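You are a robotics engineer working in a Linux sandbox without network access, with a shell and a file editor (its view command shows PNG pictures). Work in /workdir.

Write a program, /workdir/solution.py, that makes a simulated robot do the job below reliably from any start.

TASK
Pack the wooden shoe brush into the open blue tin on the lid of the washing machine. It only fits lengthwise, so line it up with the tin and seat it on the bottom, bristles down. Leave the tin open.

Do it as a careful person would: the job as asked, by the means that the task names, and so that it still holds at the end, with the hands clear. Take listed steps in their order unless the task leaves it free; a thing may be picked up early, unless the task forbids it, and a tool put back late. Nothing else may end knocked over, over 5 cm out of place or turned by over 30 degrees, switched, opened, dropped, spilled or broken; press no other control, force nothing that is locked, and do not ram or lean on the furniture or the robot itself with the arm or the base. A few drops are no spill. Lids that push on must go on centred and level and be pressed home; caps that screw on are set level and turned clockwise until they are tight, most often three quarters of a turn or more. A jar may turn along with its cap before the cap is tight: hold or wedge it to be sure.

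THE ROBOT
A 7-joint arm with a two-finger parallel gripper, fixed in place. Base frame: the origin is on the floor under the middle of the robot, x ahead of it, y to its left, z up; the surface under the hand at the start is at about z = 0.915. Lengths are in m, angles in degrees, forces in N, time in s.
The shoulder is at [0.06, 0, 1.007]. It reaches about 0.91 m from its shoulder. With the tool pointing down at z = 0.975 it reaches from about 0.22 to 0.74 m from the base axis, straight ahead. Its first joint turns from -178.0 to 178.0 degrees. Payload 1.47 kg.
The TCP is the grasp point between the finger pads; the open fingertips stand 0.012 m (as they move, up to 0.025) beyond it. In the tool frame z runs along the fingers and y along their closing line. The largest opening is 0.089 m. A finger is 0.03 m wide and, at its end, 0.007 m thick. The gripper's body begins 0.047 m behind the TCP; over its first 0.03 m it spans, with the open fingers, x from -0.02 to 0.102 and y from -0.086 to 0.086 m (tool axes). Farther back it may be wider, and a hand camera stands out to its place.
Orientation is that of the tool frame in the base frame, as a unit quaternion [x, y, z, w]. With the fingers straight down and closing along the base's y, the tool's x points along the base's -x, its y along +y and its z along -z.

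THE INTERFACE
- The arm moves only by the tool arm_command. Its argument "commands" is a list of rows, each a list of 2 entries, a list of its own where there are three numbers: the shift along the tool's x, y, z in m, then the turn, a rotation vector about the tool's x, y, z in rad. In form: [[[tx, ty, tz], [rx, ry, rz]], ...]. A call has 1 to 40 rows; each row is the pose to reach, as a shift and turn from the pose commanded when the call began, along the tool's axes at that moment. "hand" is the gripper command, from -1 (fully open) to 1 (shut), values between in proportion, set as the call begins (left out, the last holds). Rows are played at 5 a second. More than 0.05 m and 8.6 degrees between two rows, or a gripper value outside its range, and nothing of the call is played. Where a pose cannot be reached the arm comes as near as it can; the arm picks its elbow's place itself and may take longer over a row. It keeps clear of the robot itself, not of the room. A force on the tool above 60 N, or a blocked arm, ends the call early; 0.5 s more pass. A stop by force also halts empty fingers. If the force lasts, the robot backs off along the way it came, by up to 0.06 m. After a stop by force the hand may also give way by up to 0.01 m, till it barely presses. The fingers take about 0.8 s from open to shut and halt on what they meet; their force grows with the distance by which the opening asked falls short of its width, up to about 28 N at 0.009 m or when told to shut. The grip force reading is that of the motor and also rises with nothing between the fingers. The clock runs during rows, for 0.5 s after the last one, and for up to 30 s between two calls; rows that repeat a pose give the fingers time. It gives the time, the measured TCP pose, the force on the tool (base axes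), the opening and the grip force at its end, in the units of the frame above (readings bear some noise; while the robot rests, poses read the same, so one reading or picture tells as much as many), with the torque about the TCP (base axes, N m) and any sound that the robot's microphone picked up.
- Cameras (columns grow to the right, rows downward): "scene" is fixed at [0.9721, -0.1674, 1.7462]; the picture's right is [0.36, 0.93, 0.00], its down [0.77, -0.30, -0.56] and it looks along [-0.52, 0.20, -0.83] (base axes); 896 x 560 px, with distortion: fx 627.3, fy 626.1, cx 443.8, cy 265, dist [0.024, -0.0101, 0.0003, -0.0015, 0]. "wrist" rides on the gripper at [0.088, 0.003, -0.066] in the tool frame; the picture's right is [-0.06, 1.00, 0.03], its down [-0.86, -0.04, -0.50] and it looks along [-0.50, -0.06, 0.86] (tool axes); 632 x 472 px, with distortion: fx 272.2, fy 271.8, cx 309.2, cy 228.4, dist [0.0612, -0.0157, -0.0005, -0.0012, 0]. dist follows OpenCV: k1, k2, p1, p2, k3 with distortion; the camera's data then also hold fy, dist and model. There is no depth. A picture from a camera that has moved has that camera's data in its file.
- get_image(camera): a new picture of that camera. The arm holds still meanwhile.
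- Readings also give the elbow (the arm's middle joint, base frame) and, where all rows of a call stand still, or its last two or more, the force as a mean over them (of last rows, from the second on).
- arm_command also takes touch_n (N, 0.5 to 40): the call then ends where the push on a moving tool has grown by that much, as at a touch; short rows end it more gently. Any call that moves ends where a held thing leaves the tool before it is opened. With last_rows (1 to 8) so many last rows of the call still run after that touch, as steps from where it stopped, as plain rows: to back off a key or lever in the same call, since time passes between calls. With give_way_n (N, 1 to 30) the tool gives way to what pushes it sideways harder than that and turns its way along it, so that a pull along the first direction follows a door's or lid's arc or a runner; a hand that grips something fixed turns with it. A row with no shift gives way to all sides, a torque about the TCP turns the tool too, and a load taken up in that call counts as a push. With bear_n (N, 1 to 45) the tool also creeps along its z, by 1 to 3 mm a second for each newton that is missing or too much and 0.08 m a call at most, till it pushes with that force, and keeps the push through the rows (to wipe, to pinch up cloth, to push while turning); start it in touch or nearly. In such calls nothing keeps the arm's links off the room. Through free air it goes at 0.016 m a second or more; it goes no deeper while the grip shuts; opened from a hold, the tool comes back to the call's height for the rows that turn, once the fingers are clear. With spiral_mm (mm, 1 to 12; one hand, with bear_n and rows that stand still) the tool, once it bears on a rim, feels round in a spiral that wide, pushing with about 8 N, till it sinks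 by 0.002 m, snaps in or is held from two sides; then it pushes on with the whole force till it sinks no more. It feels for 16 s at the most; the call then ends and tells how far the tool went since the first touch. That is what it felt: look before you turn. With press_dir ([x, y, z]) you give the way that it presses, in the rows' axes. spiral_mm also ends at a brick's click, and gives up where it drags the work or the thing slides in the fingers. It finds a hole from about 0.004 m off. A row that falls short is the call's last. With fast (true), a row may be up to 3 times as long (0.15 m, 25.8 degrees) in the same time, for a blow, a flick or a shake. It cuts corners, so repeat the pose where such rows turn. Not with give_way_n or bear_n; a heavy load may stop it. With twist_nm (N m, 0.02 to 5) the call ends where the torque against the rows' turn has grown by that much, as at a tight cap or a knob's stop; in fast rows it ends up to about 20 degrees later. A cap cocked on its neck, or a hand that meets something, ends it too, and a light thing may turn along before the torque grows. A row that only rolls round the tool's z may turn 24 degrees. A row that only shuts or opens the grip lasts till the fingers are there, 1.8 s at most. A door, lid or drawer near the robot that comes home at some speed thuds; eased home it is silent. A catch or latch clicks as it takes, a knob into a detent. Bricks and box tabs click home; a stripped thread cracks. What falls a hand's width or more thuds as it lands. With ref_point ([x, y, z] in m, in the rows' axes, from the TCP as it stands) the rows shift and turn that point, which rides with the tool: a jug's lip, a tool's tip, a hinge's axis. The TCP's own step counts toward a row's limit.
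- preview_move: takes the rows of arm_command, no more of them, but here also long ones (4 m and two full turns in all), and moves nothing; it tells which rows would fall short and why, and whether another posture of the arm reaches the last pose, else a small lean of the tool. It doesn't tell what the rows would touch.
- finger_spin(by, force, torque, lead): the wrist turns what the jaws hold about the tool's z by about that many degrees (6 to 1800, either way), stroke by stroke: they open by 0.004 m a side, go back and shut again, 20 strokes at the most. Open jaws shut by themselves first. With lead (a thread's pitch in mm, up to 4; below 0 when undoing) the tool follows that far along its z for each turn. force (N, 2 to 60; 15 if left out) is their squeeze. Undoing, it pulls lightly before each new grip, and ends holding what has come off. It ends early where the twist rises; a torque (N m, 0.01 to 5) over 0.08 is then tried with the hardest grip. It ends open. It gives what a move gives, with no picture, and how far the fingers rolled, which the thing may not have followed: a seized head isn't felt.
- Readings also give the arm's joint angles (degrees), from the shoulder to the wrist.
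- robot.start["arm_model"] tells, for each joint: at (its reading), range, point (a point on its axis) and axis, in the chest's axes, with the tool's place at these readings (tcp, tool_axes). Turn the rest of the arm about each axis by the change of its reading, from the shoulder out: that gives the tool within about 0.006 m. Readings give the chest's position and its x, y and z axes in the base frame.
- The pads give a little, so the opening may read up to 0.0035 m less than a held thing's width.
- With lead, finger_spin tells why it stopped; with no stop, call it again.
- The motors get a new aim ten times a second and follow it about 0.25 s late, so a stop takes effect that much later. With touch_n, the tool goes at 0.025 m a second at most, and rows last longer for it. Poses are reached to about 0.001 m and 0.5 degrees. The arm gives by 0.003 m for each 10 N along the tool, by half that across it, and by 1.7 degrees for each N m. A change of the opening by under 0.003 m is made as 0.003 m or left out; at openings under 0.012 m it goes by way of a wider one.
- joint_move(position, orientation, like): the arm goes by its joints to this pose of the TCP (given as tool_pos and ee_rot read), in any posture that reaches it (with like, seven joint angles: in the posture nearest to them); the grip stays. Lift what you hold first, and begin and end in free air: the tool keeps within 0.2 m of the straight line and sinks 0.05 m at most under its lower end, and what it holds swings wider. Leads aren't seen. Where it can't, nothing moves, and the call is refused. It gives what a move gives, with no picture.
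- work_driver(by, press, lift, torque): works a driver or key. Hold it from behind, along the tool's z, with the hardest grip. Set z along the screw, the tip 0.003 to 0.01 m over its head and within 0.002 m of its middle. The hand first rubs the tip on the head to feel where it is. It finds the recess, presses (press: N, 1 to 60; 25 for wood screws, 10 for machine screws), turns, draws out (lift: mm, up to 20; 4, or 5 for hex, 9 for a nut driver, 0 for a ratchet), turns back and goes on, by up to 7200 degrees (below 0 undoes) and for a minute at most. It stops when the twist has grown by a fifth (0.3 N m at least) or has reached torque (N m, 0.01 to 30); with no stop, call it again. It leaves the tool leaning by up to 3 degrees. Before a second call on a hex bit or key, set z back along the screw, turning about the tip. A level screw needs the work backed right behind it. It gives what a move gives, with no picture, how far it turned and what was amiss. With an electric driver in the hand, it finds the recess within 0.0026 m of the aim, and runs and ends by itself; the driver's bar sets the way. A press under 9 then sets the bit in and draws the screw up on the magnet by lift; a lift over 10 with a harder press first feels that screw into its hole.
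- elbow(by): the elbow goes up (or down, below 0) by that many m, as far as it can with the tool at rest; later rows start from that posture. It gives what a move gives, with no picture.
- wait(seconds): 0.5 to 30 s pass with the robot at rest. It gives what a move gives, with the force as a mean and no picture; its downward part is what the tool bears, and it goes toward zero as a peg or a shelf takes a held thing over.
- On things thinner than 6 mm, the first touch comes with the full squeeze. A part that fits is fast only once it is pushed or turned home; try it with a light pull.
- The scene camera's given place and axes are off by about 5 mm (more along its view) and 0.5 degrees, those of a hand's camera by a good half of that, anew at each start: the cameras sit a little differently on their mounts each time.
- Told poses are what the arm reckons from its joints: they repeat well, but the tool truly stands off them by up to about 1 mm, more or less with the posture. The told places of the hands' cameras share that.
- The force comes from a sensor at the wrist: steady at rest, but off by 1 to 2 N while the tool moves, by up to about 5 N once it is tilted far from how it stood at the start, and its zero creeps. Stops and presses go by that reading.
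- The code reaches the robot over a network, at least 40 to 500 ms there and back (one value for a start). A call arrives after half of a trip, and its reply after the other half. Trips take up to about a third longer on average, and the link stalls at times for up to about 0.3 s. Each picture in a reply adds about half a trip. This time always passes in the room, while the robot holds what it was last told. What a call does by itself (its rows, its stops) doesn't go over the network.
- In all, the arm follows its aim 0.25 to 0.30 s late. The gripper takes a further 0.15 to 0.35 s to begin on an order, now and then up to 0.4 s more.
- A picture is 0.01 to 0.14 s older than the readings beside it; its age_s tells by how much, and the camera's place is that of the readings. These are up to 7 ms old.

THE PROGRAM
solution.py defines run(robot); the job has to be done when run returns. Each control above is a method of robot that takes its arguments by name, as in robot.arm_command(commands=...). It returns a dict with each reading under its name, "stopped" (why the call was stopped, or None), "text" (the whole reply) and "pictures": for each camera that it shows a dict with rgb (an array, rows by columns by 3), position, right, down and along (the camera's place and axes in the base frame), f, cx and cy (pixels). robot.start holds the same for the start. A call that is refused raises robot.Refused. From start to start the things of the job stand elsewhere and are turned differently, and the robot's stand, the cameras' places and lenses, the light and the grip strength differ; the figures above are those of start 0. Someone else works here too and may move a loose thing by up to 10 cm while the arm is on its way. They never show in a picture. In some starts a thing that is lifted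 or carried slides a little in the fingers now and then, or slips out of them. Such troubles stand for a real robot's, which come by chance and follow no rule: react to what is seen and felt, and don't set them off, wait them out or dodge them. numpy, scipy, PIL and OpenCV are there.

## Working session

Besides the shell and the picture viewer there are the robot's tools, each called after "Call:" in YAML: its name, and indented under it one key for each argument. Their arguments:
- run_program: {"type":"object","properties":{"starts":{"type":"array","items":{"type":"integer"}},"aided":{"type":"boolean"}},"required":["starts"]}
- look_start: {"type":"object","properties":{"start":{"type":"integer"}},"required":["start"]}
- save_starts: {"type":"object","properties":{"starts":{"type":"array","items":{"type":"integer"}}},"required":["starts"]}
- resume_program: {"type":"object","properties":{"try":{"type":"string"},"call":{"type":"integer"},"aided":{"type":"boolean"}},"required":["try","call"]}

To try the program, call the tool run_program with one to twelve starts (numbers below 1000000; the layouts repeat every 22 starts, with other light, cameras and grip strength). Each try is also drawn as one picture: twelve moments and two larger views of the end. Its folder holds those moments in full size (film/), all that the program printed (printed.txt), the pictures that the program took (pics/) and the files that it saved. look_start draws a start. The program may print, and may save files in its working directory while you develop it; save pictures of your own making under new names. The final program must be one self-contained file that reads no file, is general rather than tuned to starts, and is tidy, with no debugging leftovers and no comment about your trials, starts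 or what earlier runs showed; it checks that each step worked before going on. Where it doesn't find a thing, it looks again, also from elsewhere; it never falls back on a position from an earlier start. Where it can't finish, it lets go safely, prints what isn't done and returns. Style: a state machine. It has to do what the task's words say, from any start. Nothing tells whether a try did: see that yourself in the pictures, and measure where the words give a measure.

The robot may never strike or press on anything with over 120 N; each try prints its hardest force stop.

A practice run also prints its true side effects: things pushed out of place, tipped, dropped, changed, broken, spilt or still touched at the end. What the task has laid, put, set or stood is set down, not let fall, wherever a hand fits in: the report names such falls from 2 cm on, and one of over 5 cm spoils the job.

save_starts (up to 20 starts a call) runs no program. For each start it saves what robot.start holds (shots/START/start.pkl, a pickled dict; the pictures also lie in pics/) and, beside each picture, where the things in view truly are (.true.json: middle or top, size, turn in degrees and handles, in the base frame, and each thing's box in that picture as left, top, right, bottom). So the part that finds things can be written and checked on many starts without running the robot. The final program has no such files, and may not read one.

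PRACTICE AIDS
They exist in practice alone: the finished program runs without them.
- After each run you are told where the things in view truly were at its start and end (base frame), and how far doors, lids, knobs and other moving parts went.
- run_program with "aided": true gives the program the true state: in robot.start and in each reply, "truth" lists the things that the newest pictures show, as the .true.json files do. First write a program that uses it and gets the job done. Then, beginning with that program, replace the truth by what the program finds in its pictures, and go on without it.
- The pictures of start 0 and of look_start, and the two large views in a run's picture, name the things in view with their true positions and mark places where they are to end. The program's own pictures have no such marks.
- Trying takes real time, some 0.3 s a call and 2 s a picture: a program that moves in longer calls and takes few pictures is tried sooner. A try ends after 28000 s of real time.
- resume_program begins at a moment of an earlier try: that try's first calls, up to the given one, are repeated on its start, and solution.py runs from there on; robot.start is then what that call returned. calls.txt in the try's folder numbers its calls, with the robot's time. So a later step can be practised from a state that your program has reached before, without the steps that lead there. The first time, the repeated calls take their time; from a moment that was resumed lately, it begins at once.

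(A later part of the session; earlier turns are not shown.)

View /workdir/m.png

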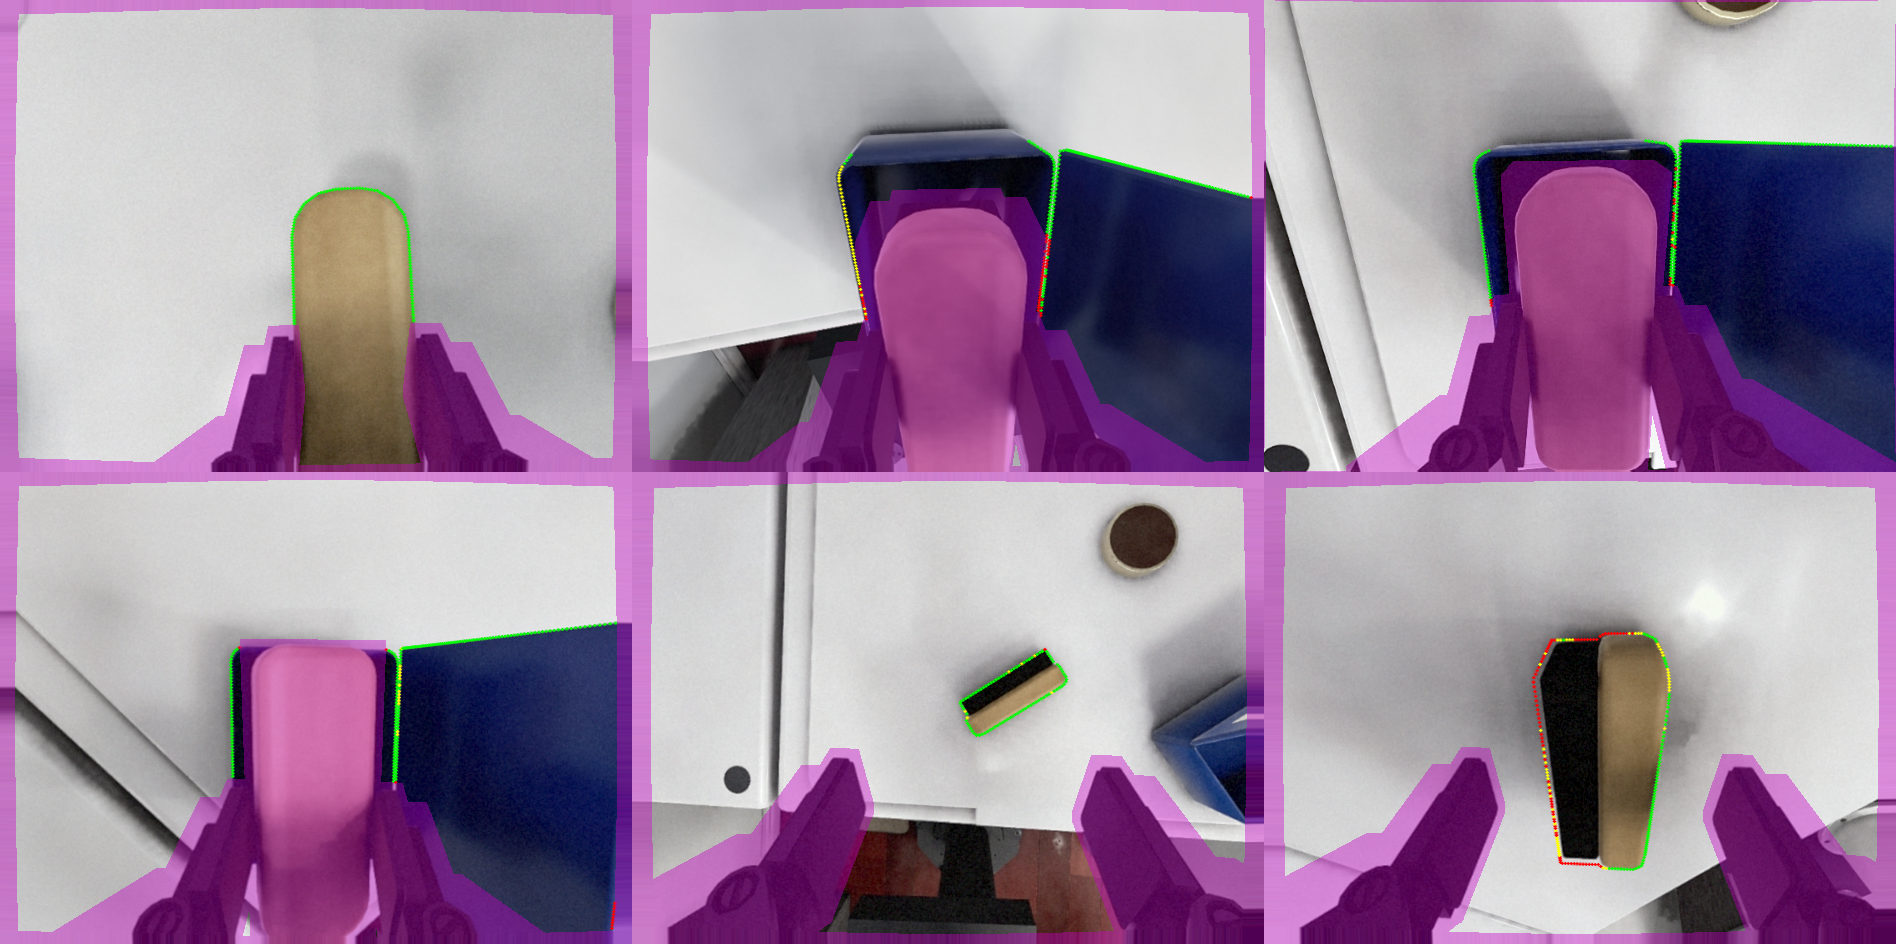

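```bash
cd /workdir && ls -la . src && cat src/a_geometry.py src/b_models.py
```

```text
.:
total 5760
drwxr-xr-x  8 agent agent    4096 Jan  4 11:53 .
drwxr-xr-x 22 root  root     4096 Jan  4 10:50 ..
-rw-r--r--  1 agent agent    1794 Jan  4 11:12 base.py
-rwxr-xr-x  1 agent agent     113 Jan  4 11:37 build.sh
-rw-r--r--  1 agent agent    4024 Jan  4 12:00 dev.py
-rw-r--r--  1 agent agent    1519 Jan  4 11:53 exp1.py
-rw-r--r--  1 agent agent    2607 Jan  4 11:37 hook.py
-rwxr-xr-x  1 agent agent     307 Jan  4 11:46 lg.sh
-rw-r--r--  1 agent agent 2264175 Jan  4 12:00 m.png
-rw-r--r--  1 agent agent 3439314 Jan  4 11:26 m2.png
drwxr-xr-x  3 agent agent    4096 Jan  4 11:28 old
drwxr-xr-x  2 agent agent    4096 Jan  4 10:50 pics
drwxr-xr-x 27 agent agent    4096 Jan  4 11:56 runs
drwxr-xr-x 34 agent agent    4096 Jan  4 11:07 shots
-rw-r--r--  1 agent agent   49649 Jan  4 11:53 solution.py
drwxr-xr-x  2 agent agent    4096 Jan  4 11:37 src
drwxr-xr-x  3 agent agent    4096 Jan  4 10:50 start0
-rw-r--r--  1 agent agent    1205 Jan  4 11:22 t1.py
-rw-r--r--  1 agent agent     846 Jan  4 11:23 t2.py
-rw-r--r--  1 agent agent     601 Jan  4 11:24 t3.py
-rw-r--r--  1 agent agent    1706 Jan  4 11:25 t4.py
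-rw-r--r--  1 agent agent     874 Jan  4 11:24 t5.py
-rw-r--r--  1 agent agent     446 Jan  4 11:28 t6.py
-rw-r--r--  1 agent agent    1748 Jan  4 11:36 t7.py
-rw-r--r--  1 agent agent     692 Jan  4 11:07 tr.py
-rw-r--r--  1 agent agent   48706 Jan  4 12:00 vis.py

src:
total 64
drwxr-xr-x 2 agent agent  4096 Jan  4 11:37 .
drwxr-xr-x 8 agent agent  4096 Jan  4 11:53 ..
-rw-r--r-- 1 agent agent  5054 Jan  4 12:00 a_geometry.py
-rw-r--r-- 1 agent agent  4017 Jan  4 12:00 b_models.py
-rw-r--r-- 1 agent agent 14545 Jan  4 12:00 c_vision.py
-rw-r--r-- 1 agent agent  9750 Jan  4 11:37 d_planning.py
-rw-r--r-- 1 agent agent 15340 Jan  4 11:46 e_job.py
"""Pack the wooden shoe brush into the open blue tin, lengthwise and bristles down.

Poses are 4x4 matrices in the base frame; lengths are in m and angles in degrees.
The frames of the brush and of the tin sit in the middle of their undersides, with x
along their length and z up. The tin's hinge is on its +y side.
"""
import copy
import itertools
from collections import Counter
from contextlib import suppress
from dataclasses import dataclass, replace
from functools import lru_cache, partial

import cv2
import numpy as np
from scipy import ndimage
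from scipy.optimize import least_squares
from scipy.spatial.transform import Rotation


class Trouble(Exception):
    """A step could not be done."""


class Slipped(Trouble):
    """The brush has left the fingers."""


# ---------------------------------------------------------------- geometry

UP = np.array([0.0, 0.0, 1.0])
FINGERS_DOWN = np.diag([1.0, -1.0, -1.0, 1.0])


def shift(x=0.0, y=0.0, z=0.0):
    """A translation; arrays of amounts give a stack of them."""
    vectors = np.stack(np.broadcast_arrays(x, y, z), axis=-1)
    poses = np.tile(np.eye(4), vectors.shape[:-1] + (1, 1))
    poses[..., :3, 3] = vectors
    return poses


def turn(x=0.0, y=0.0, z=0.0):
    """A rotation by its rotation vector; arrays of amounts give a stack of them."""
    vectors = np.stack(np.broadcast_arrays(x, y, z), axis=-1)
    poses = np.tile(np.eye(4), vectors.shape[:-1] + (1, 1))
    poses[..., :3, :3] = Rotation.from_rotvec(np.radians(vectors)).as_matrix()
    return poses


def inverse(pose):
    return np.linalg.inv(pose)


def apply(pose, points):
    return points @ pose[:3, :3].T + pose[:3, 3]


def norm(vectors):
    return np.linalg.norm(vectors, axis=-1)


def dot(a, b):
    return (a * b).sum(axis=-1)


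def unit(vectors):
    vectors = vectors + 1e-15
    return vectors / norm(vectors)[..., None]


def angle_between(a, b):
    return np.degrees(np.arccos(np.clip(dot(a, b), -1, 1)))


def heading(vector):
    return np.degrees(np.arctan2(vector[1], vector[0]))


def rotation_vector(pose):
    return Rotation.from_matrix(pose[:3, :3]).as_rotvec(degrees=True)


def gap(a, b):
    """Distance and angle between two poses."""
    step = inverse(a) @ b
    return norm(step[:3, 3]), norm(rotation_vector(step))


def near(a, b, distance, angle):
    return bool(np.all(np.less(gap(a, b), (distance, angle))))


def combinations(*choices):
    return np.array(list(itertools.product(*choices)), float)


def corners(low, high):
    return combinations(*zip(low, high))


def frames(origins, x_axes, y_axes):
    poses = shift(*origins.T)
    poses[:, :3, :3] = np.stack([x_axes, y_axes, np.cross(x_axes, y_axes)], axis=-1)
    return poses


def tool_coordinates(tool):
    """A tool pose as its position, its lean (a level rotation vector) and its spin about the fingers."""
    lean = unit(np.cross(-UP, tool[:3, 2])) * angle_between(-UP, tool[:3, 2])
    return np.r_[tool[:3, 3], lean[:2], heading((turn(*-lean) @ tool)[:3, 0])]


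def line(tools, step, angle_step):
    """Evenly spaced tool poses through the given ones, without the first. The wrist never winds up."""
    stops = [tool_coordinates(tool) for tool in tools]
    rows = []
    for a, b in zip(stops, stops[1:]):
        change = b - a
        count = int(max(norm(change[:3]) / step, norm(change[3:]) / angle_step)) + 1
        rows.append(np.linspace(a, b, count + 1)[1:])
    x, y, z, lean_x, lean_y, spin = np.vstack(rows).T
    return shift(x, y, z) @ turn(lean_x, lean_y) @ turn(z=spin) @ FINGERS_DOWN


def box(low, high):
    """A box as a matrix that holds its half edges and its middle."""
    return shift(*np.add(low, high) / 2) @ np.diag([*np.subtract(high, low) / 2, 1.0])


def extent(boxes, direction):
    """How far the boxes reach in a direction."""
    return boxes[..., :3, 3] @ direction + np.abs(direction @ boxes[..., :3, :3]).sum(axis=-1)


def separation(a, b, enough=0.03):
    """The gaps between boxes, by their separating axes; below 0 where they overlap."""
    a, b = np.broadcast_arrays(a, b)
    edges = np.concatenate([a[..., :3, :3], b[..., :3, :3]], axis=-1)
    between = a[..., :3, 3] - b[..., :3, 3]
    gaps = (np.abs(between) - np.abs(edges).sum(axis=-1)).max(axis=-1)
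    close = gaps < enough
    edges, (first, second) = edges[close], np.triu_indices(6, 1)
    axes = unit(np.cross(edges[..., first], edges[..., second], axisa=1, axisb=1))
    gaps[close] = (np.abs(dot(axes, between[close][:, None])) - np.abs(axes @ edges).sum(axis=-1)).max(axis=-1)
    return np.minimum(gaps, enough)


@lru_cache(maxsize=256)
def rounded_outline(length, width, front_radius, back_radius, z):
    angles = np.radians([start + a for start in (0, 90, 180, 270) for a in np.linspace(0, 90, 5)])
    signs = np.repeat([[1, 1], [-1, 1], [-1, -1], [1, -1]], 5, axis=0)
    radii = np.where(signs[:, :1] > 0, front_radius, back_radius)
    xy = signs * (np.array([length, width]) / 2 - radii) + radii * np.c_[np.cos(angles), np.sin(angles)]
    return np.c_[xy, np.full(len(xy), z)]


# ---------------------------------------------------------------- shapes of the things

@dataclass(frozen=True)
class Thing:
    """A shape made of convex parts, each given by its vertices in the thing's frame."""
    pose: np.ndarray

    def layers(self, eye):
        """The parts with their colours, from back to front."""
        return [(part, self.colour) for part in self.parts()]

    def sharp(self, points):
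        """At which of these points the outline shows as a clean edge."""
        return np.ones(len(points), bool)


@dataclass(frozen=True)
class Brush(Thing):
    scale: float = 1.0
    taper: float = 0.0  # one end is rounder than the other
    colour: str = "wood"  # "wood or dark" where it lies on its back and shows little wood

    def block(self):
        layers = [(0.0024, 0.0186), (0.0007, 0.0193), (0.0, 0.021), (0.0, 0.0347), (0.0016, 0.0384), (0.0053, 0.04)]
        return self.scale * np.vstack([rounded_outline(0.11 - 2 * inset, 0.0417 - 2 * inset, 0.0135 + self.taper - inset,
                                                       0.0135 - self.taper - inset, z) for inset, z in layers])

    def bristles(self):
        return self.scale * corners((-0.05, -0.017, 0.0), (0.05, 0.017, 0.0186))

    def parts(self):
        return [self.block()] if self.colour == "wood" else [self.block(), self.bristles()]

    def layers(self, eye):
        from_above = [(self.bristles(), "dark"), (self.block(), "wood")]
        return from_above if apply(inverse(self.pose), eye)[2] > 0.0186 else from_above[::-1]

    def boxes(self):
        return self.pose @ np.array([box(part.min(axis=0), part.max(axis=0)) for part in (self.block(), self.bristles())])

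    def middle(self):
        return apply(self.pose, 0.02 * UP)

    def rolled(self, angle):
        """Its pose after a roll about its long axis."""
        return self.pose @ shift(z=0.02) @ turn(x=angle) @ shift(z=-0.02)

    def righting_roll(self):
        """The roll, in whole quarter turns, that brings its bristles down."""
        return max((0, 90, -90, 180), key=lambda angle: self.rolled(angle)[2, 2])


@dataclass(frozen=True)
class Tin(Thing):
    scale: float = 1.0
    lid_angle: float = 110.0
    colour = "blue"
    floor = 0.004
    rim = 0.06

    def hinge(self):
        return shift(0, 0.0445 * self.scale, 0.0641 * self.scale) @ turn(x=-self.lid_angle)

    def lid_span(self):
        return np.array([(-0.0602, -0.0939, 0), (0.0602, 0, 0.0035)]) * self.scale

    def parts(self):
        body = np.vstack([rounded_outline(0.1198, 0.0893, 0.008, 0.008, z) for z in (0.0, self.rim)])
        return [body * self.scale, apply(self.hinge(), corners(*self.lid_span()))]

    def sharp(self, points):
        """The glossy walls mirror the surface near their foot, where the outline fades."""
        return points[:, 2] > 0.035

    def boxes(self):
        """The four walls and the lid."""
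        spans = np.array([[(0.057, -0.045, 0), (0.06, 0.045, self.rim)], [(-0.06, 0.042, 0), (0.06, 0.045, self.rim)]])
        walls = [turn(z=side) @ box(*span) for span in spans * self.scale for side in (0, 180)]
        return self.pose @ np.array(walls + [self.hinge() @ box(*self.lid_span())])

    def surrounds(self, point, margin=0.0):
        """Whether a point lies in the tin or above it."""
        x, y, _ = np.abs(apply(inverse(self.pose), point)) - margin
        return x < 0.06 and y < 0.045


@dataclass(frozen=True)
class Fingertips(Thing):
    opening: float
    colour = "dark"

    def parts(self):
        half = self.opening / 2
        plate = np.vstack([corners((-0.0135, half - 0.0005, -0.02), (0.0135, half + 0.002, 0.0096)),
                           corners((-0.0153, half + 0.002, -0.02), (0.0153, half + 0.0071, 0.0098))])
        return [plate, plate * (1, -1, 1)]

    def sharp(self, points):
        """Only the ends and the far edges of the plates stand free of the linkage."""
        return (points[:, 2] > 0.002) | ((points[:, 0] < -0.01) & (points[:, 2] > -0.018))
```

```bash
cd /workdir && cat src/c_vision.py src/d_planning.py
```

```text
# ---------------------------------------------------------------- vision

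HALF = np.s_[::2, ::2]


class View:
    """An undistorted, white-balanced picture with its camera and colour masks."""

    def __init__(self, picture, offset=(0.0, 0.0, 0.0)):
        self.position = np.asarray(picture["position"], float) + offset
        axes = np.array([picture["right"], picture["down"], picture["along"]], float).T
        self.axes = Rotation.from_matrix(axes).as_matrix()
        self.focal = np.array([picture["f"], picture.get("fy", picture["f"])])
        self.centre = np.array([picture["cx"], picture["cy"]])
        raw = np.asarray(picture["rgb"], np.float32)
        matrix = np.array([[self.focal[0], 0, self.centre[0]], [0, self.focal[1], self.centre[1]], [0, 0, 1]])
        maps = cv2.initUndistortRectifyMap(matrix, np.asarray(picture.get("dist", np.zeros(5)), float), None,
                                           matrix, raw.shape[1::-1], cv2.CV_32FC1)
        self.valid = cv2.remap(np.ones(raw.shape[:2], np.float32), *maps, cv2.INTER_LINEAR) > 0.99
        rgb = cv2.remap(raw, *maps, cv2.INTER_LINEAR, borderMode=cv2.BORDER_REPLICATE)
        unclipped = rgb[rgb.max(axis=2) < 250]
        lightness = unclipped.min(axis=1)
        self.rgb = rgb / np.maximum(np.median(unclipped[lightness >= np.percentile(lightness, 70)], axis=0), 1)
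        smooth = cv2.GaussianBlur(self.rgb, (0, 0), 1.0)
        red, green, blue = cv2.split(smooth)
        is_wood = (red - blue > 0.15 * (red + blue) + 0.02) & (green - blue > 0.25 * (red - blue)) & (red > 0.16)
        is_blue = blue - red > 0.2 * (red + blue) + 0.025
        is_dark = (smooth.max(axis=2) < 0.25) & ~is_wood & ~is_blue
        masks = {"wood": is_wood, "blue": is_blue, "dark": is_dark, "wood or dark": is_wood | is_dark,
                 "bare": ~(is_wood | is_blue | is_dark)}
        self.masks = {name: mask & self.valid for name, mask in masks.items()}

    def without(self, boxes):
        """This view with what the boxes hide, and the shade beside them, left out."""
        hidden = np.zeros(self.valid.shape, np.uint8)
        for matrix in boxes:
            pixels = self.project(apply(matrix, corners((-1, -1, -1), (1, 1, 1))))
            cv2.fillConvexPoly(hidden, cv2.convexHull(pixels.astype(np.int32)), 1)
        view = copy.copy(self)
        view.valid = self.valid & (cv2.dilate(hidden, np.ones((11, 11), np.uint8)) == 0)
        view.masks = {name: mask & view.valid for name, mask in self.masks.items()}
        return view

    def project(self, points):
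        local = (points - self.position) @ self.axes
        return local[:, :2] / np.maximum(local[:, 2:], 0.005) * self.focal + self.centre

    def point_at(self, pixel, z):
        """Where the ray through a pixel meets the height z."""
        ray = self.axes @ np.append((pixel - self.centre) / self.focal, 1.0)
        return self.position + ray * (z - self.position[2]) / min(ray[2], -0.05)


def sample(image, pixels):
    pixels = np.clip(pixels, -10, 5000).astype(np.float32)
    return cv2.remap(image.astype(np.float32), pixels[..., 0], pixels[..., 1], cv2.INTER_LINEAR)


def adjusted(thing, changes):
    """The thing with its pose (in its own axes) and its measures changed by these amounts."""
    changes = dict(changes)
    move = [changes.pop(name, 0.0) for name in ("x", "y", "z", "roll", "pitch", "yaw")]
    return replace(thing, pose=thing.pose @ shift(*move[:3]) @ turn(*move[3:]),
                   **{name: getattr(thing, name) + change for name, change in changes.items()})


def outline(thing, view):
    """Points on the thing's outline in a view: weights over its vertices, pixels and outward normals."""
    parts = thing.parts()
    vertices = np.vstack(parts)
    projected = view.project(apply(thing.pose, vertices)).astype(np.float32)
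    starts = np.cumsum([0] + [len(part) for part in parts])
    hulls = [a + cv2.convexHull(projected[a:b], returnPoints=False).ravel() for a, b in zip(starts, starts[1:])]
    weights, normals = [], []
    for hull in hulls:
        following = np.roll(hull, -1)
        sides = projected[following] - projected[hull]
        run = np.append(0, np.cumsum(norm(sides)))
        at = np.arange(1.0, run[-1], max(3.0, run[-1] / 400))
        side = np.searchsorted(run, at) - 1
        share = (at - run[side]) / (run[side + 1] - run[side])
        weight = np.zeros((len(at), len(vertices)))
        weight[np.arange(len(at)), hull[side]] = 1 - share
        weight[np.arange(len(at)), following[side]] = share
        pixels = view.project(apply(thing.pose, weight @ vertices))
        keep = thing.sharp(weight @ vertices) & ndimage.map_coordinates(view.valid, pixels.T[::-1], order=0)
        for other in hulls:
            if other is not hull:
                keep &= np.array([cv2.pointPolygonTest(projected[other], tuple(p), True) < -1 for p in pixels], bool)
        weights.append(weight[keep])
        normals.append(unit(sides[side][keep][:, ::-1] * (1, -1)))
    weights = np.vstack(weights)
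    return weights, view.project(apply(thing.pose, weights @ vertices)), np.vstack(normals)


def edge_offsets(view, colour, pixels, normals, reach):
    """How far along each normal the colour ends, to a fraction of a pixel; NaN where it doesn't."""
    if not len(pixels):
        return np.zeros(0)
    steps = np.arange(-reach - 2.5, reach + 3.0)
    inside = sample(view.masks[colour], pixels[:, None] + steps[:, None] * normals[:, None]) > 0.5
    ends = inside[:, :-3] & inside[:, 1:-2] & ~inside[:, 2:-1] & ~inside[:, 3:]
    places = np.where(ends, steps[1:-2] + 0.5, 1e3)
    offsets = places[np.arange(len(pixels)), np.abs(places).argmin(axis=1)]
    found = ends.any(axis=1)
    across = np.linspace(-3, 3, 25)
    for _ in range(2):
        spots = pixels[:, None] + (offsets[:, None] + across)[..., None] * normals[:, None]
        profile = sample(view.rgb, spots)
        outer = profile[:, -3:].mean(axis=1, keepdims=True)
        contrast = profile[:, :3].mean(axis=1, keepdims=True) - outer
        strength = (contrast ** 2).sum(axis=2)
        cover = np.clip(2 * ((profile - outer) * contrast).sum(axis=2) / (strength + 1e-9) - 0.5, 0, 1)
        offsets = offsets + (cover.mean(axis=1) - 0.5) * 6.25
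    found &= (strength[:, 0] > 0.15 ** 2) & (sample(view.valid, spots).min(axis=1) > 0.99)
    return np.where(found, offsets, np.nan)


def refine(thing, views, spread, reaches):
    """Fits the thing's outline to the edges in the views. spread says what may change, and about how much.

    Returns the fitted thing and the share of its outline that lies on edges.
    """
    names, scales = list(spread), np.array(list(spread.values()))
    changes = np.zeros(len(names))

    def changed(values):
        return adjusted(thing, zip(names, values * scales))

    def residuals(values, matches, tolerance):
        trial = changed(values)
        vertices = apply(trial.pose, np.vstack(trial.parts()))
        errors = np.concatenate([((view.project(weights @ vertices) - edges) * normals).sum(axis=1)
                                 for view, weights, edges, normals in matches])
        robust = tolerance * np.sign(errors) * np.sqrt(np.log1p((errors / tolerance) ** 2))
        return np.append(0.5 * robust, values)

    for reach in reaches:
        matches = []
        for view in views:
            weights, pixels, normals = outline(changed(changes), view)
            offsets = edge_offsets(view, thing.colour, pixels, normals, reach)
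            seen = np.isfinite(offsets)
            matches.append((view, weights[seen], (pixels + offsets[:, None] * normals)[seen], normals[seen]))
        changes = least_squares(residuals, changes, args=(matches, reach / 4), method="lm",
                                xtol=1e-3, ftol=1e-4).x
    fitted = changed(changes)
    offsets = np.concatenate([edge_offsets(view, thing.colour, *outline(fitted, view)[1:], 3) for view in views])
    return fitted, np.count_nonzero(np.abs(offsets) < 1.5) / max(len(offsets), 30)


def silhouette(pose, part, view):
    """A convex part drawn at half the picture's size."""
    canvas = np.zeros(view.valid[HALF].shape, np.uint8)
    pixels = np.round(view.project(apply(pose, part)) * 4).astype(np.int32)
    return cv2.fillConvexPoly(canvas, cv2.convexHull(pixels), 1, shift=3).view(bool)


def centroid(half_size_mask):
    moments = cv2.moments(half_size_mask.view(np.uint8), True)
    return 2 * np.array([moments["m10"], moments["m01"]]) / max(moments["m00"], 1)


def coverage(thing, view, blob=None):
    """How well the thing, drawn in its colours, and the patch that it lies on cover each other, from 0 to 1."""
    drawn = matched = False
    for part, colour in thing.layers(view.position):
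        shape = silhouette(thing.pose, part, view) & view.valid[HALF]
        drawn, matched = drawn | shape, (matched & ~shape) | (view.masks[colour][HALF] & shape)
    if blob is None:
        blob = view.masks[thing.colour][HALF] & cv2.dilate(drawn.view(np.uint8), np.ones((13, 13), np.uint8)).view(bool)
    doubtful = drawn & ~matched & (view.masks["dark"][HALF] | view.masks["blue"][HALF])
    return np.count_nonzero(matched) / max(np.count_nonzero(drawn | blob) - 0.7 * np.count_nonzero(doubtful), 80)


def blobs(view, thing):
    """The patches of the thing's colour that may be the thing, at half the picture's size."""
    mask = ndimage.binary_opening(view.masks[thing.colour], np.ones((2, 2)))[HALF]
    labels, count = ndimage.label(ndimage.binary_dilation(mask, iterations=3 if thing.colour == "blue" else 1))
    sizes = ndimage.sum_labels(mask, labels, np.arange(1, count + 1))
    span = norm(np.ptp(np.vstack(thing.parts()), axis=0))
    found = []
    for index in np.argsort(-sizes)[:12]:
        blob = ndimage.binary_fill_holes(ndimage.binary_closing(mask & (labels == index + 1), iterations=2))
        point = view.point_at(centroid(blob), thing.pose[2, 3] + 0.02)
        largest = (span * view.focal[0] / 2 / norm(point - view.position)) ** 2
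        if 60 < sizes[index] < largest and 0.3 < point[0] < 1.05 and abs(point[1]) < 0.6:
            found.append(blob)
    return found[:4]


def centred(thing, view, blob):
    """The thing, slid at its height until it shows in the middle of the blob."""
    target = centroid(blob)
    point = apply(thing.pose, np.vstack(thing.parts()).mean(axis=0))
    goal = view.point_at(target, point[2])
    pose = shift(*goal - point) @ thing.pose
    for _ in range(2):
        drawn = np.any([silhouette(pose, part, view) for part in thing.parts()], axis=0)
        drawn &= blob | view.masks["bare"][HALF]
        if drawn.any():
            pose = shift(*goal - view.point_at(centroid(drawn), point[2])) @ pose
    return replace(thing, pose=pose)


def polished(thing, score, shift_axes, turn_axes):
    """The thing, moved in ever smaller steps along and about these axes for as long as its score grows."""
    middle = np.vstack(thing.parts()).mean(axis=0)
    for step in np.repeat((0.008, 0.004, 0.002), 3):
        pivot = shift(*apply(thing.pose, middle))
        moves = [shift(*way * axis) for way in (-step, step) for axis in shift_axes]
        moves += [pivot @ turn(*1000 * way * axis) @ inverse(pivot) for way in (-step, step) for axis in turn_axes]
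        thing = max([thing] + [replace(thing, pose=move @ thing.pose) for move in moves], key=score)
    return thing


def best_fit(guesses, views, spread, reaches=(14, 9, 5, 3, 3), least=0.36):
    """The best of the guesses once they are fitted to the views, or None if the views bear out none."""
    best, best_score = None, least
    for guess in guesses:
        thing, support = refine(guess, views, spread, reaches)
        score = support * max(coverage(thing, view) for view in views)
        if score > best_score:
            best, best_score = thing, score
    return best


def detect(postures, view, spread, least=0.36):
    """Finds a thing that rests on the surface, in one of these postures, anywhere in a view."""
    guesses = []
    for thing in postures:
        for blob in blobs(view, thing):
            score = partial(coverage, view=view, blob=blob)
            turned = [centred(replace(thing, pose=turn(z=yaw) @ thing.pose), view, blob) for yaw in range(0, 360, 15)]
            likely = sorted(turned, key=score)[-3:]
            guesses.append(max((polished(guess, score, np.eye(3)[:2], [UP]) for guess in likely), key=score))
    return best_fit(guesses, [view], spread, (8, 5, 3), least)


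def detect_tumbled(brush, views, surface):
    """Finds the brush in any posture at all, by several views. The first looks down on it."""
    def score(guess):
        return sum(coverage(guess, view) for view in views)

    guesses = []
    for blob in blobs(views[0], replace(brush, pose=shift(z=surface))):
        rows, columns = np.nonzero(blob)
        points = np.array([views[0].point_at(2.0 * pixel, surface + 0.05) for pixel in np.c_[columns, rows]])
        yaw = heading(np.linalg.eigh(np.cov(points.T))[1][:, -1])
        for roll in range(0, 360, 60):
            placed = [replace(brush, pose=shift(*views[0].point_at(centroid(blob), surface + height))
                              @ turn(z=yaw) @ turn(y=pitch) @ turn(x=roll) @ shift(z=-0.03))
                      for height in np.arange(0.02, 0.1, 0.012) for pitch in range(-60, 61, 20)]
            guesses.append(polished(max(placed, key=score), score, np.eye(3), turn(z=yaw)[:3, :3].T))
    spread = dict(x=0.005, y=0.005, z=0.005, roll=15, pitch=10, yaw=10, taper=0.003)
    return best_fit(sorted(guesses, key=score)[-4:], views, spread, (8, 5, 3, 3))


def free_space(view, z, landmarks):
    """A test for points: are they on the bare, unbroken surface on which the landmarks stand?"""
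    lightness = np.log(cv2.GaussianBlur(view.rgb.mean(axis=2), (0, 0), 1.2) + 0.02)
    labels, _ = ndimage.label(np.abs(lightness - cv2.GaussianBlur(lightness, (0, 0), 3)) > 0.02, np.ones((3, 3)))
    edges = (labels > 0) & (np.bincount(labels.ravel())[labels] > 60)
    regions, _ = ndimage.label(ndimage.binary_opening(view.masks["bare"] & ~edges, iterations=5))

    def region_at(points):
        return ndimage.map_coordinates(regions, view.project(points * (1, 1, 0) + z * UP).T[::-1], order=0)

    around = combinations(np.linspace(-0.12, 0.12, 13), np.linspace(-0.12, 0.12, 13), [0])
    votes = np.bincount(region_at(np.vstack([point + around for point in landmarks])), minlength=2)
    return lambda points: region_at(points) == 1 + votes[1:].argmax()


# ---------------------------------------------------------------- the arm's reach and bulk

SHOULDER = np.array([0.06, 0.0, 1.007])
UPPER_ARM, FOREARM, ELBOW_OFFSET, WRIST_OFFSET, HAND_LENGTH = 0.2977, 0.3512, 0.0775, 0.076, 0.247
LONGEST_SPAN = UPPER_ARM + FOREARM - 0.005
FULL_OPENING = 0.089
BRUSH_WIDTH = 0.042


def posture(tools):
    """The wrist's place and the forearm's direction for tool poses, with the elbow up."""
    along = tools[:, :3, 2]
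    hub = tools[:, :3, 3] - HAND_LENGTH * along - SHOULDER
    forearm = unit(hub * (1, 1, 0))
    for _ in range(3):
        wrist = hub - WRIST_OFFSET * unit(forearm - along * dot(forearm, along)[:, None])
        span = norm(wrist)
        bend = np.arccos(np.clip((span ** 2 + FOREARM ** 2 - UPPER_ARM ** 2) / (2 * span * FOREARM), -1, 1))
        slope = (np.arcsin(wrist[:, 2] / span) - bend - np.arcsin(ELBOW_OFFSET / FOREARM))[:, None]
        forearm = unit(wrist * (1, 1, 0)) * np.cos(slope) + UP * np.sin(slope)
    return wrist + SHOULDER, forearm


def reachable(tools, spare=0.0):
    """Whether the arm takes these poses with its elbow and wrist bent and its last joint off its limits."""
    wrist, forearm = posture(tools)
    outward = unit(np.cross(np.cross(tools[:, :3, 2], forearm), tools[:, :3, 2]))
    return ((norm(wrist - SHOULDER) < LONGEST_SPAN - spare) & (angle_between(forearm, tools[:, :3, 2]) > 15)
            & (angle_between(outward, tools[:, :3, 0]) < 135))


def within_reach(tool):
    """The tool pose, drawn in toward the shoulder as far as the arm's length demands."""
    inward = unit((SHOULDER - tool[:3, 3]) * (1, 1, 0))
    tools = shift(*np.outer(inward, np.arange(0, 0.3, 0.003))) @ tool
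    return tools[np.argmax(norm(posture(tools)[0] - SHOULDER) < LONGEST_SPAN - 0.004)]


def fingertip(opening):
    """How far the fingertips, which swing on links, stand beyond the TCP."""
    return np.sqrt(0.0547 ** 2 - (opening / 2 - 0.0095) ** 2) - 0.03


def hand_boxes(opening, held=None):
    """Fingers, knuckles, body, camera and what is held, in the tool frame."""
    half, tip = opening / 2, fingertip(opening)
    knuckle = min(half + 0.049, 0.086)
    slant = np.eye(4)
    slant[1, 2] = -1
    finger = np.array([box((-0.0155, half, tip - 0.009), (0.0155, half + 0.007, tip)),
                       box((-0.0155, half, tip - 0.04), (0.0155, half + 0.0135, tip - 0.009)),
                       shift(0, half + 0.0135, tip - 0.0375) @ slant @ box((-0.02, -0.012, -0.0355), (0.02, 0, 0))])
    body = [box((-0.02, -knuckle, -0.1), (0.02, knuckle, tip - 0.073)),
            box((-0.045, -0.055, -0.27), (0.045, 0.055, -0.077)),
            box((-0.08, -0.03, -0.14), (-0.045, 0.03, -0.077)),
            box((0.045, -0.022, -0.14), (0.106, 0.022, -0.047))]
    return np.array([*finger, *turn(z=180) @ finger, *body, *(held.boxes() if held else [])])


def arm_boxes(tools):
    """Forearm, elbow and the bow of the wrist for tool poses."""
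    wrist, forearm = posture(tools)
    upright = frames(wrist, forearm, unit(np.cross(UP, forearm)))
    rolled = frames(wrist, forearm, unit(np.cross(forearm, tools[:, :3, 2])))
    return np.stack([upright @ box((-0.36, -0.05, -0.05), (0.05, 0.05, 0.05)),
                     upright @ box((-0.4, -0.1, -0.135), (-0.27, 0.08, 0.05)),
                     rolled @ box((-0.16, -0.105, -0.045), (0.05, 0.0, 0.045))], axis=1)


class Room:
    """What the arm keeps clear of: the surface, the machine's console, the wall with its shelf, and the things."""

    def __init__(self, surface, console, things):
        self.surface = surface
        fixed = [box((0.3, -1, surface - 0.2), (1.2, 1, surface + 0.004)),
                 box((console, -1, surface), (1.3, 1, surface + 0.07)),
                 shift(console, 0, surface + 0.07) @ turn(y=24) @ box((0, -1, 0), (0.2, 1, 0.25)),
                 box((0, -0.8, surface), (1.2, -0.46, 1.8)),
                 box((0, -0.8, 1.41), (1.2, -0.33, 1.8))]
        self.boxes = np.vstack([fixed] + [thing.boxes() for thing in things if thing])

    def clearance(self, tools, hand):
        moving = np.concatenate([tools[:, None] @ hand, arm_boxes(tools)], axis=1)
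        return separation(moving[:, :, None], self.boxes).min(axis=(1, 2))


# ---------------------------------------------------------------- planning

STANDOFF = 0.06
CARRY_HEIGHT = 0.035


def plan_route(start, goal, room, hand, height_cost):
    """Stops on a short way to the goal that keeps its distance from everything."""
    ends = np.array([start, goal])
    at_ends = room.clearance(ends, hand) - 0.002

    def is_clear(a, b):
        tools = line([a, b], 0.015, 5)
        away = norm(tools[:, None, :3, 3] - ends[:, :3, 3])
        needed = np.minimum((at_ends + 0.15 * away).min(axis=1), 0.019)
        return reachable(tools, -0.002).all() and np.all(room.clearance(tools, hand) >= needed)

    def cost(stops):
        points = np.array([start, *stops, goal])[:, :3, 3]
        heights = (points[1:, 2] + points[:-1, 2]) / 2 - room.surface
        return norm(np.diff(points, axis=0)) @ (1 + height_cost * heights ** 2)

    if is_clear(start, goal):
        return [goal]
    sidesteps = [np.eye(4)] + [turn(z=way) @ shift(0.12) @ turn(z=-way) for way in range(0, 360, 45)]
    steps = [shift(z=rise) @ sidestep for rise in (0, 0.025, 0.05, 0.1, 0.16) for sidestep in sidesteps]
    exits, entries = ([stop for stop in map(within_reach, steps @ end) if is_clear(end, stop)] for end in ends)
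    for stops in sorted(itertools.product(exits, entries), key=cost):
        if is_clear(*stops):
            return [*stops, goal]
    raise Trouble("there is no clear way for the arm")


def hold(flip, pitch=0.0, offset=0.0, roll=0.0, twist=0.0):
    """Tool poses in the brush's frame, with the ends of the fingers on the sides of the block."""
    return (shift(offset, 0, 0.032) @ turn(z=twist) @ turn(x=roll) @ turn(y=pitch) @ turn(z=flip)
            @ FINGERS_DOWN @ shift(z=0.007 - fingertip(BRUSH_WIDTH)))


def packing_path(tin, grip):
    """Tool poses from above the tin to just below its bottom, or None if this grip won't do.

    grip is the tool's pose in the brush's frame. On the way in, the hand leans more and more
    away from the lid, which its knuckle would otherwise meet.
    """
    offset, _, depth = apply(grip, fingertip(BRUSH_WIDTH) * UP)
    pitch = angle_between(grip[:3, 2], -UP)
    if pitch > 22 or abs(offset) > 0.018 or not 0.021 < depth < 0.033:
        return None
    lean = 11.5 + 0.08 * pitch
    stages = [(-0.003, 0.108, 0.3), (-0.001, 0.058, 0.6), (0.003, 0.037, 1.0), (0.0035, 0.024, 1.0)]
    across, height, share = np.transpose(stages)
    way = tin.pose @ shift(0, across, height) @ turn(x=lean * share) @ shift(z=-0.025)
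    paths = [way @ turn(z=flip) @ grip for flip in (0, 180)]
    outward = tin.pose[:3, 3] - SHOULDER
    return max((path for path in paths if reachable(path).all()), key=lambda path: path[0, :3, 0] @ outward,
               default=None)


def plan_grasp(brush, tin, room):
    """The most natural tool pose and opening that reach the brush, if possible one that can also pack it."""
    options = combinations((0, 180), range(-50, 51, 5), (-0.036, -0.024, -0.012, 0, 0.012, 0.024, 0.036),
                           range(-18, 19, 6), range(-30, 31, 10))
    tools = brush.pose @ hold(*options.T)
    usable = reachable(tools, 0.004) & reachable(tools @ shift(z=-STANDOFF), 0.002)
    options, tools = options[usable], tools[usable]
    farther = replace(tin, pose=shift(0.008) @ tin.pose)
    needs_regrasp = {key: packing_path(farther, hold(*key)) is None for key in set(map(tuple, options[:, :3]))}
    costs = (norm(options[:, 1:] / (25, 0.025, 10, 18)) ** 2 + 0.3 * (1 - tools[:, 0, 0])
             + 4 * np.array([needs_regrasp[tuple(key)] for key in options[:, :3]]))
    way_in = shift(z=np.linspace(-STANDOFF, 0, 3))
    best, best_cost = None, np.inf
    for index in np.argsort(costs)[:2000]:
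        for opening in (FULL_OPENING, 0.066, 0.052):
            cost = costs[index] + 30 * (FULL_OPENING - opening)
            if cost < best_cost:
                clearance = room.clearance(tools[index] @ way_in, hand_boxes(opening)).min()
                cost += (max(0.01 - clearance, 0) / 0.004) ** 2
                if clearance > -0.001 and cost < best_cost:
                    best, best_cost = (tools[index], opening), cost
    if best is None:
        raise Trouble("the brush lies where the hand cannot take it")
    return best


def parking_poses(held, here, tin, room, is_free):
    """Tool poses that stand the held brush on a free spot where it can be gripped well, the nearest first."""
    x, y, yaw = combinations(np.arange(0.42, 0.76, 0.02), np.arange(-0.32, 0.33, 0.02), range(0, 360, 30)).T
    spots = shift(x, y, room.surface) @ turn(z=yaw)
    tools = spots @ inverse(held.pose)
    costs = (norm(tools[:, :3, 3] - here[:3, 3]) + 0.001 * angle_between(tools[:, :3, 1], here[:3, 1])
             + 2 * np.maximum(norm(spots[:, :2, 3] - SHOULDER[:2]) - 0.64, 0))
    grips = [hold(*key) for key in combinations((0, 180), (0, -10, 10, -20, 20))]
    grips = [grip for grip in grips if packing_path(tin, grip) is not None] or grips
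    footprint = combinations(np.linspace(-0.075, 0.075, 11), np.linspace(-0.045, 0.045, 7), [0])
    way_out, open_hand = shift(z=[0, -STANDOFF]), hand_boxes(FULL_OPENING)

    def is_roomy(tool):
        return reachable(tool @ way_out, 0.008).all() and room.clearance(tool @ way_out, open_hand).min() > 0.012

    for index in np.argsort(costs):
        spot, tool = spots[index], tools[index]
        if is_free(apply(spot, footprint)).all() and is_roomy(tool) and any(is_roomy(spot @ grip) for grip in grips):
            yield tool
```

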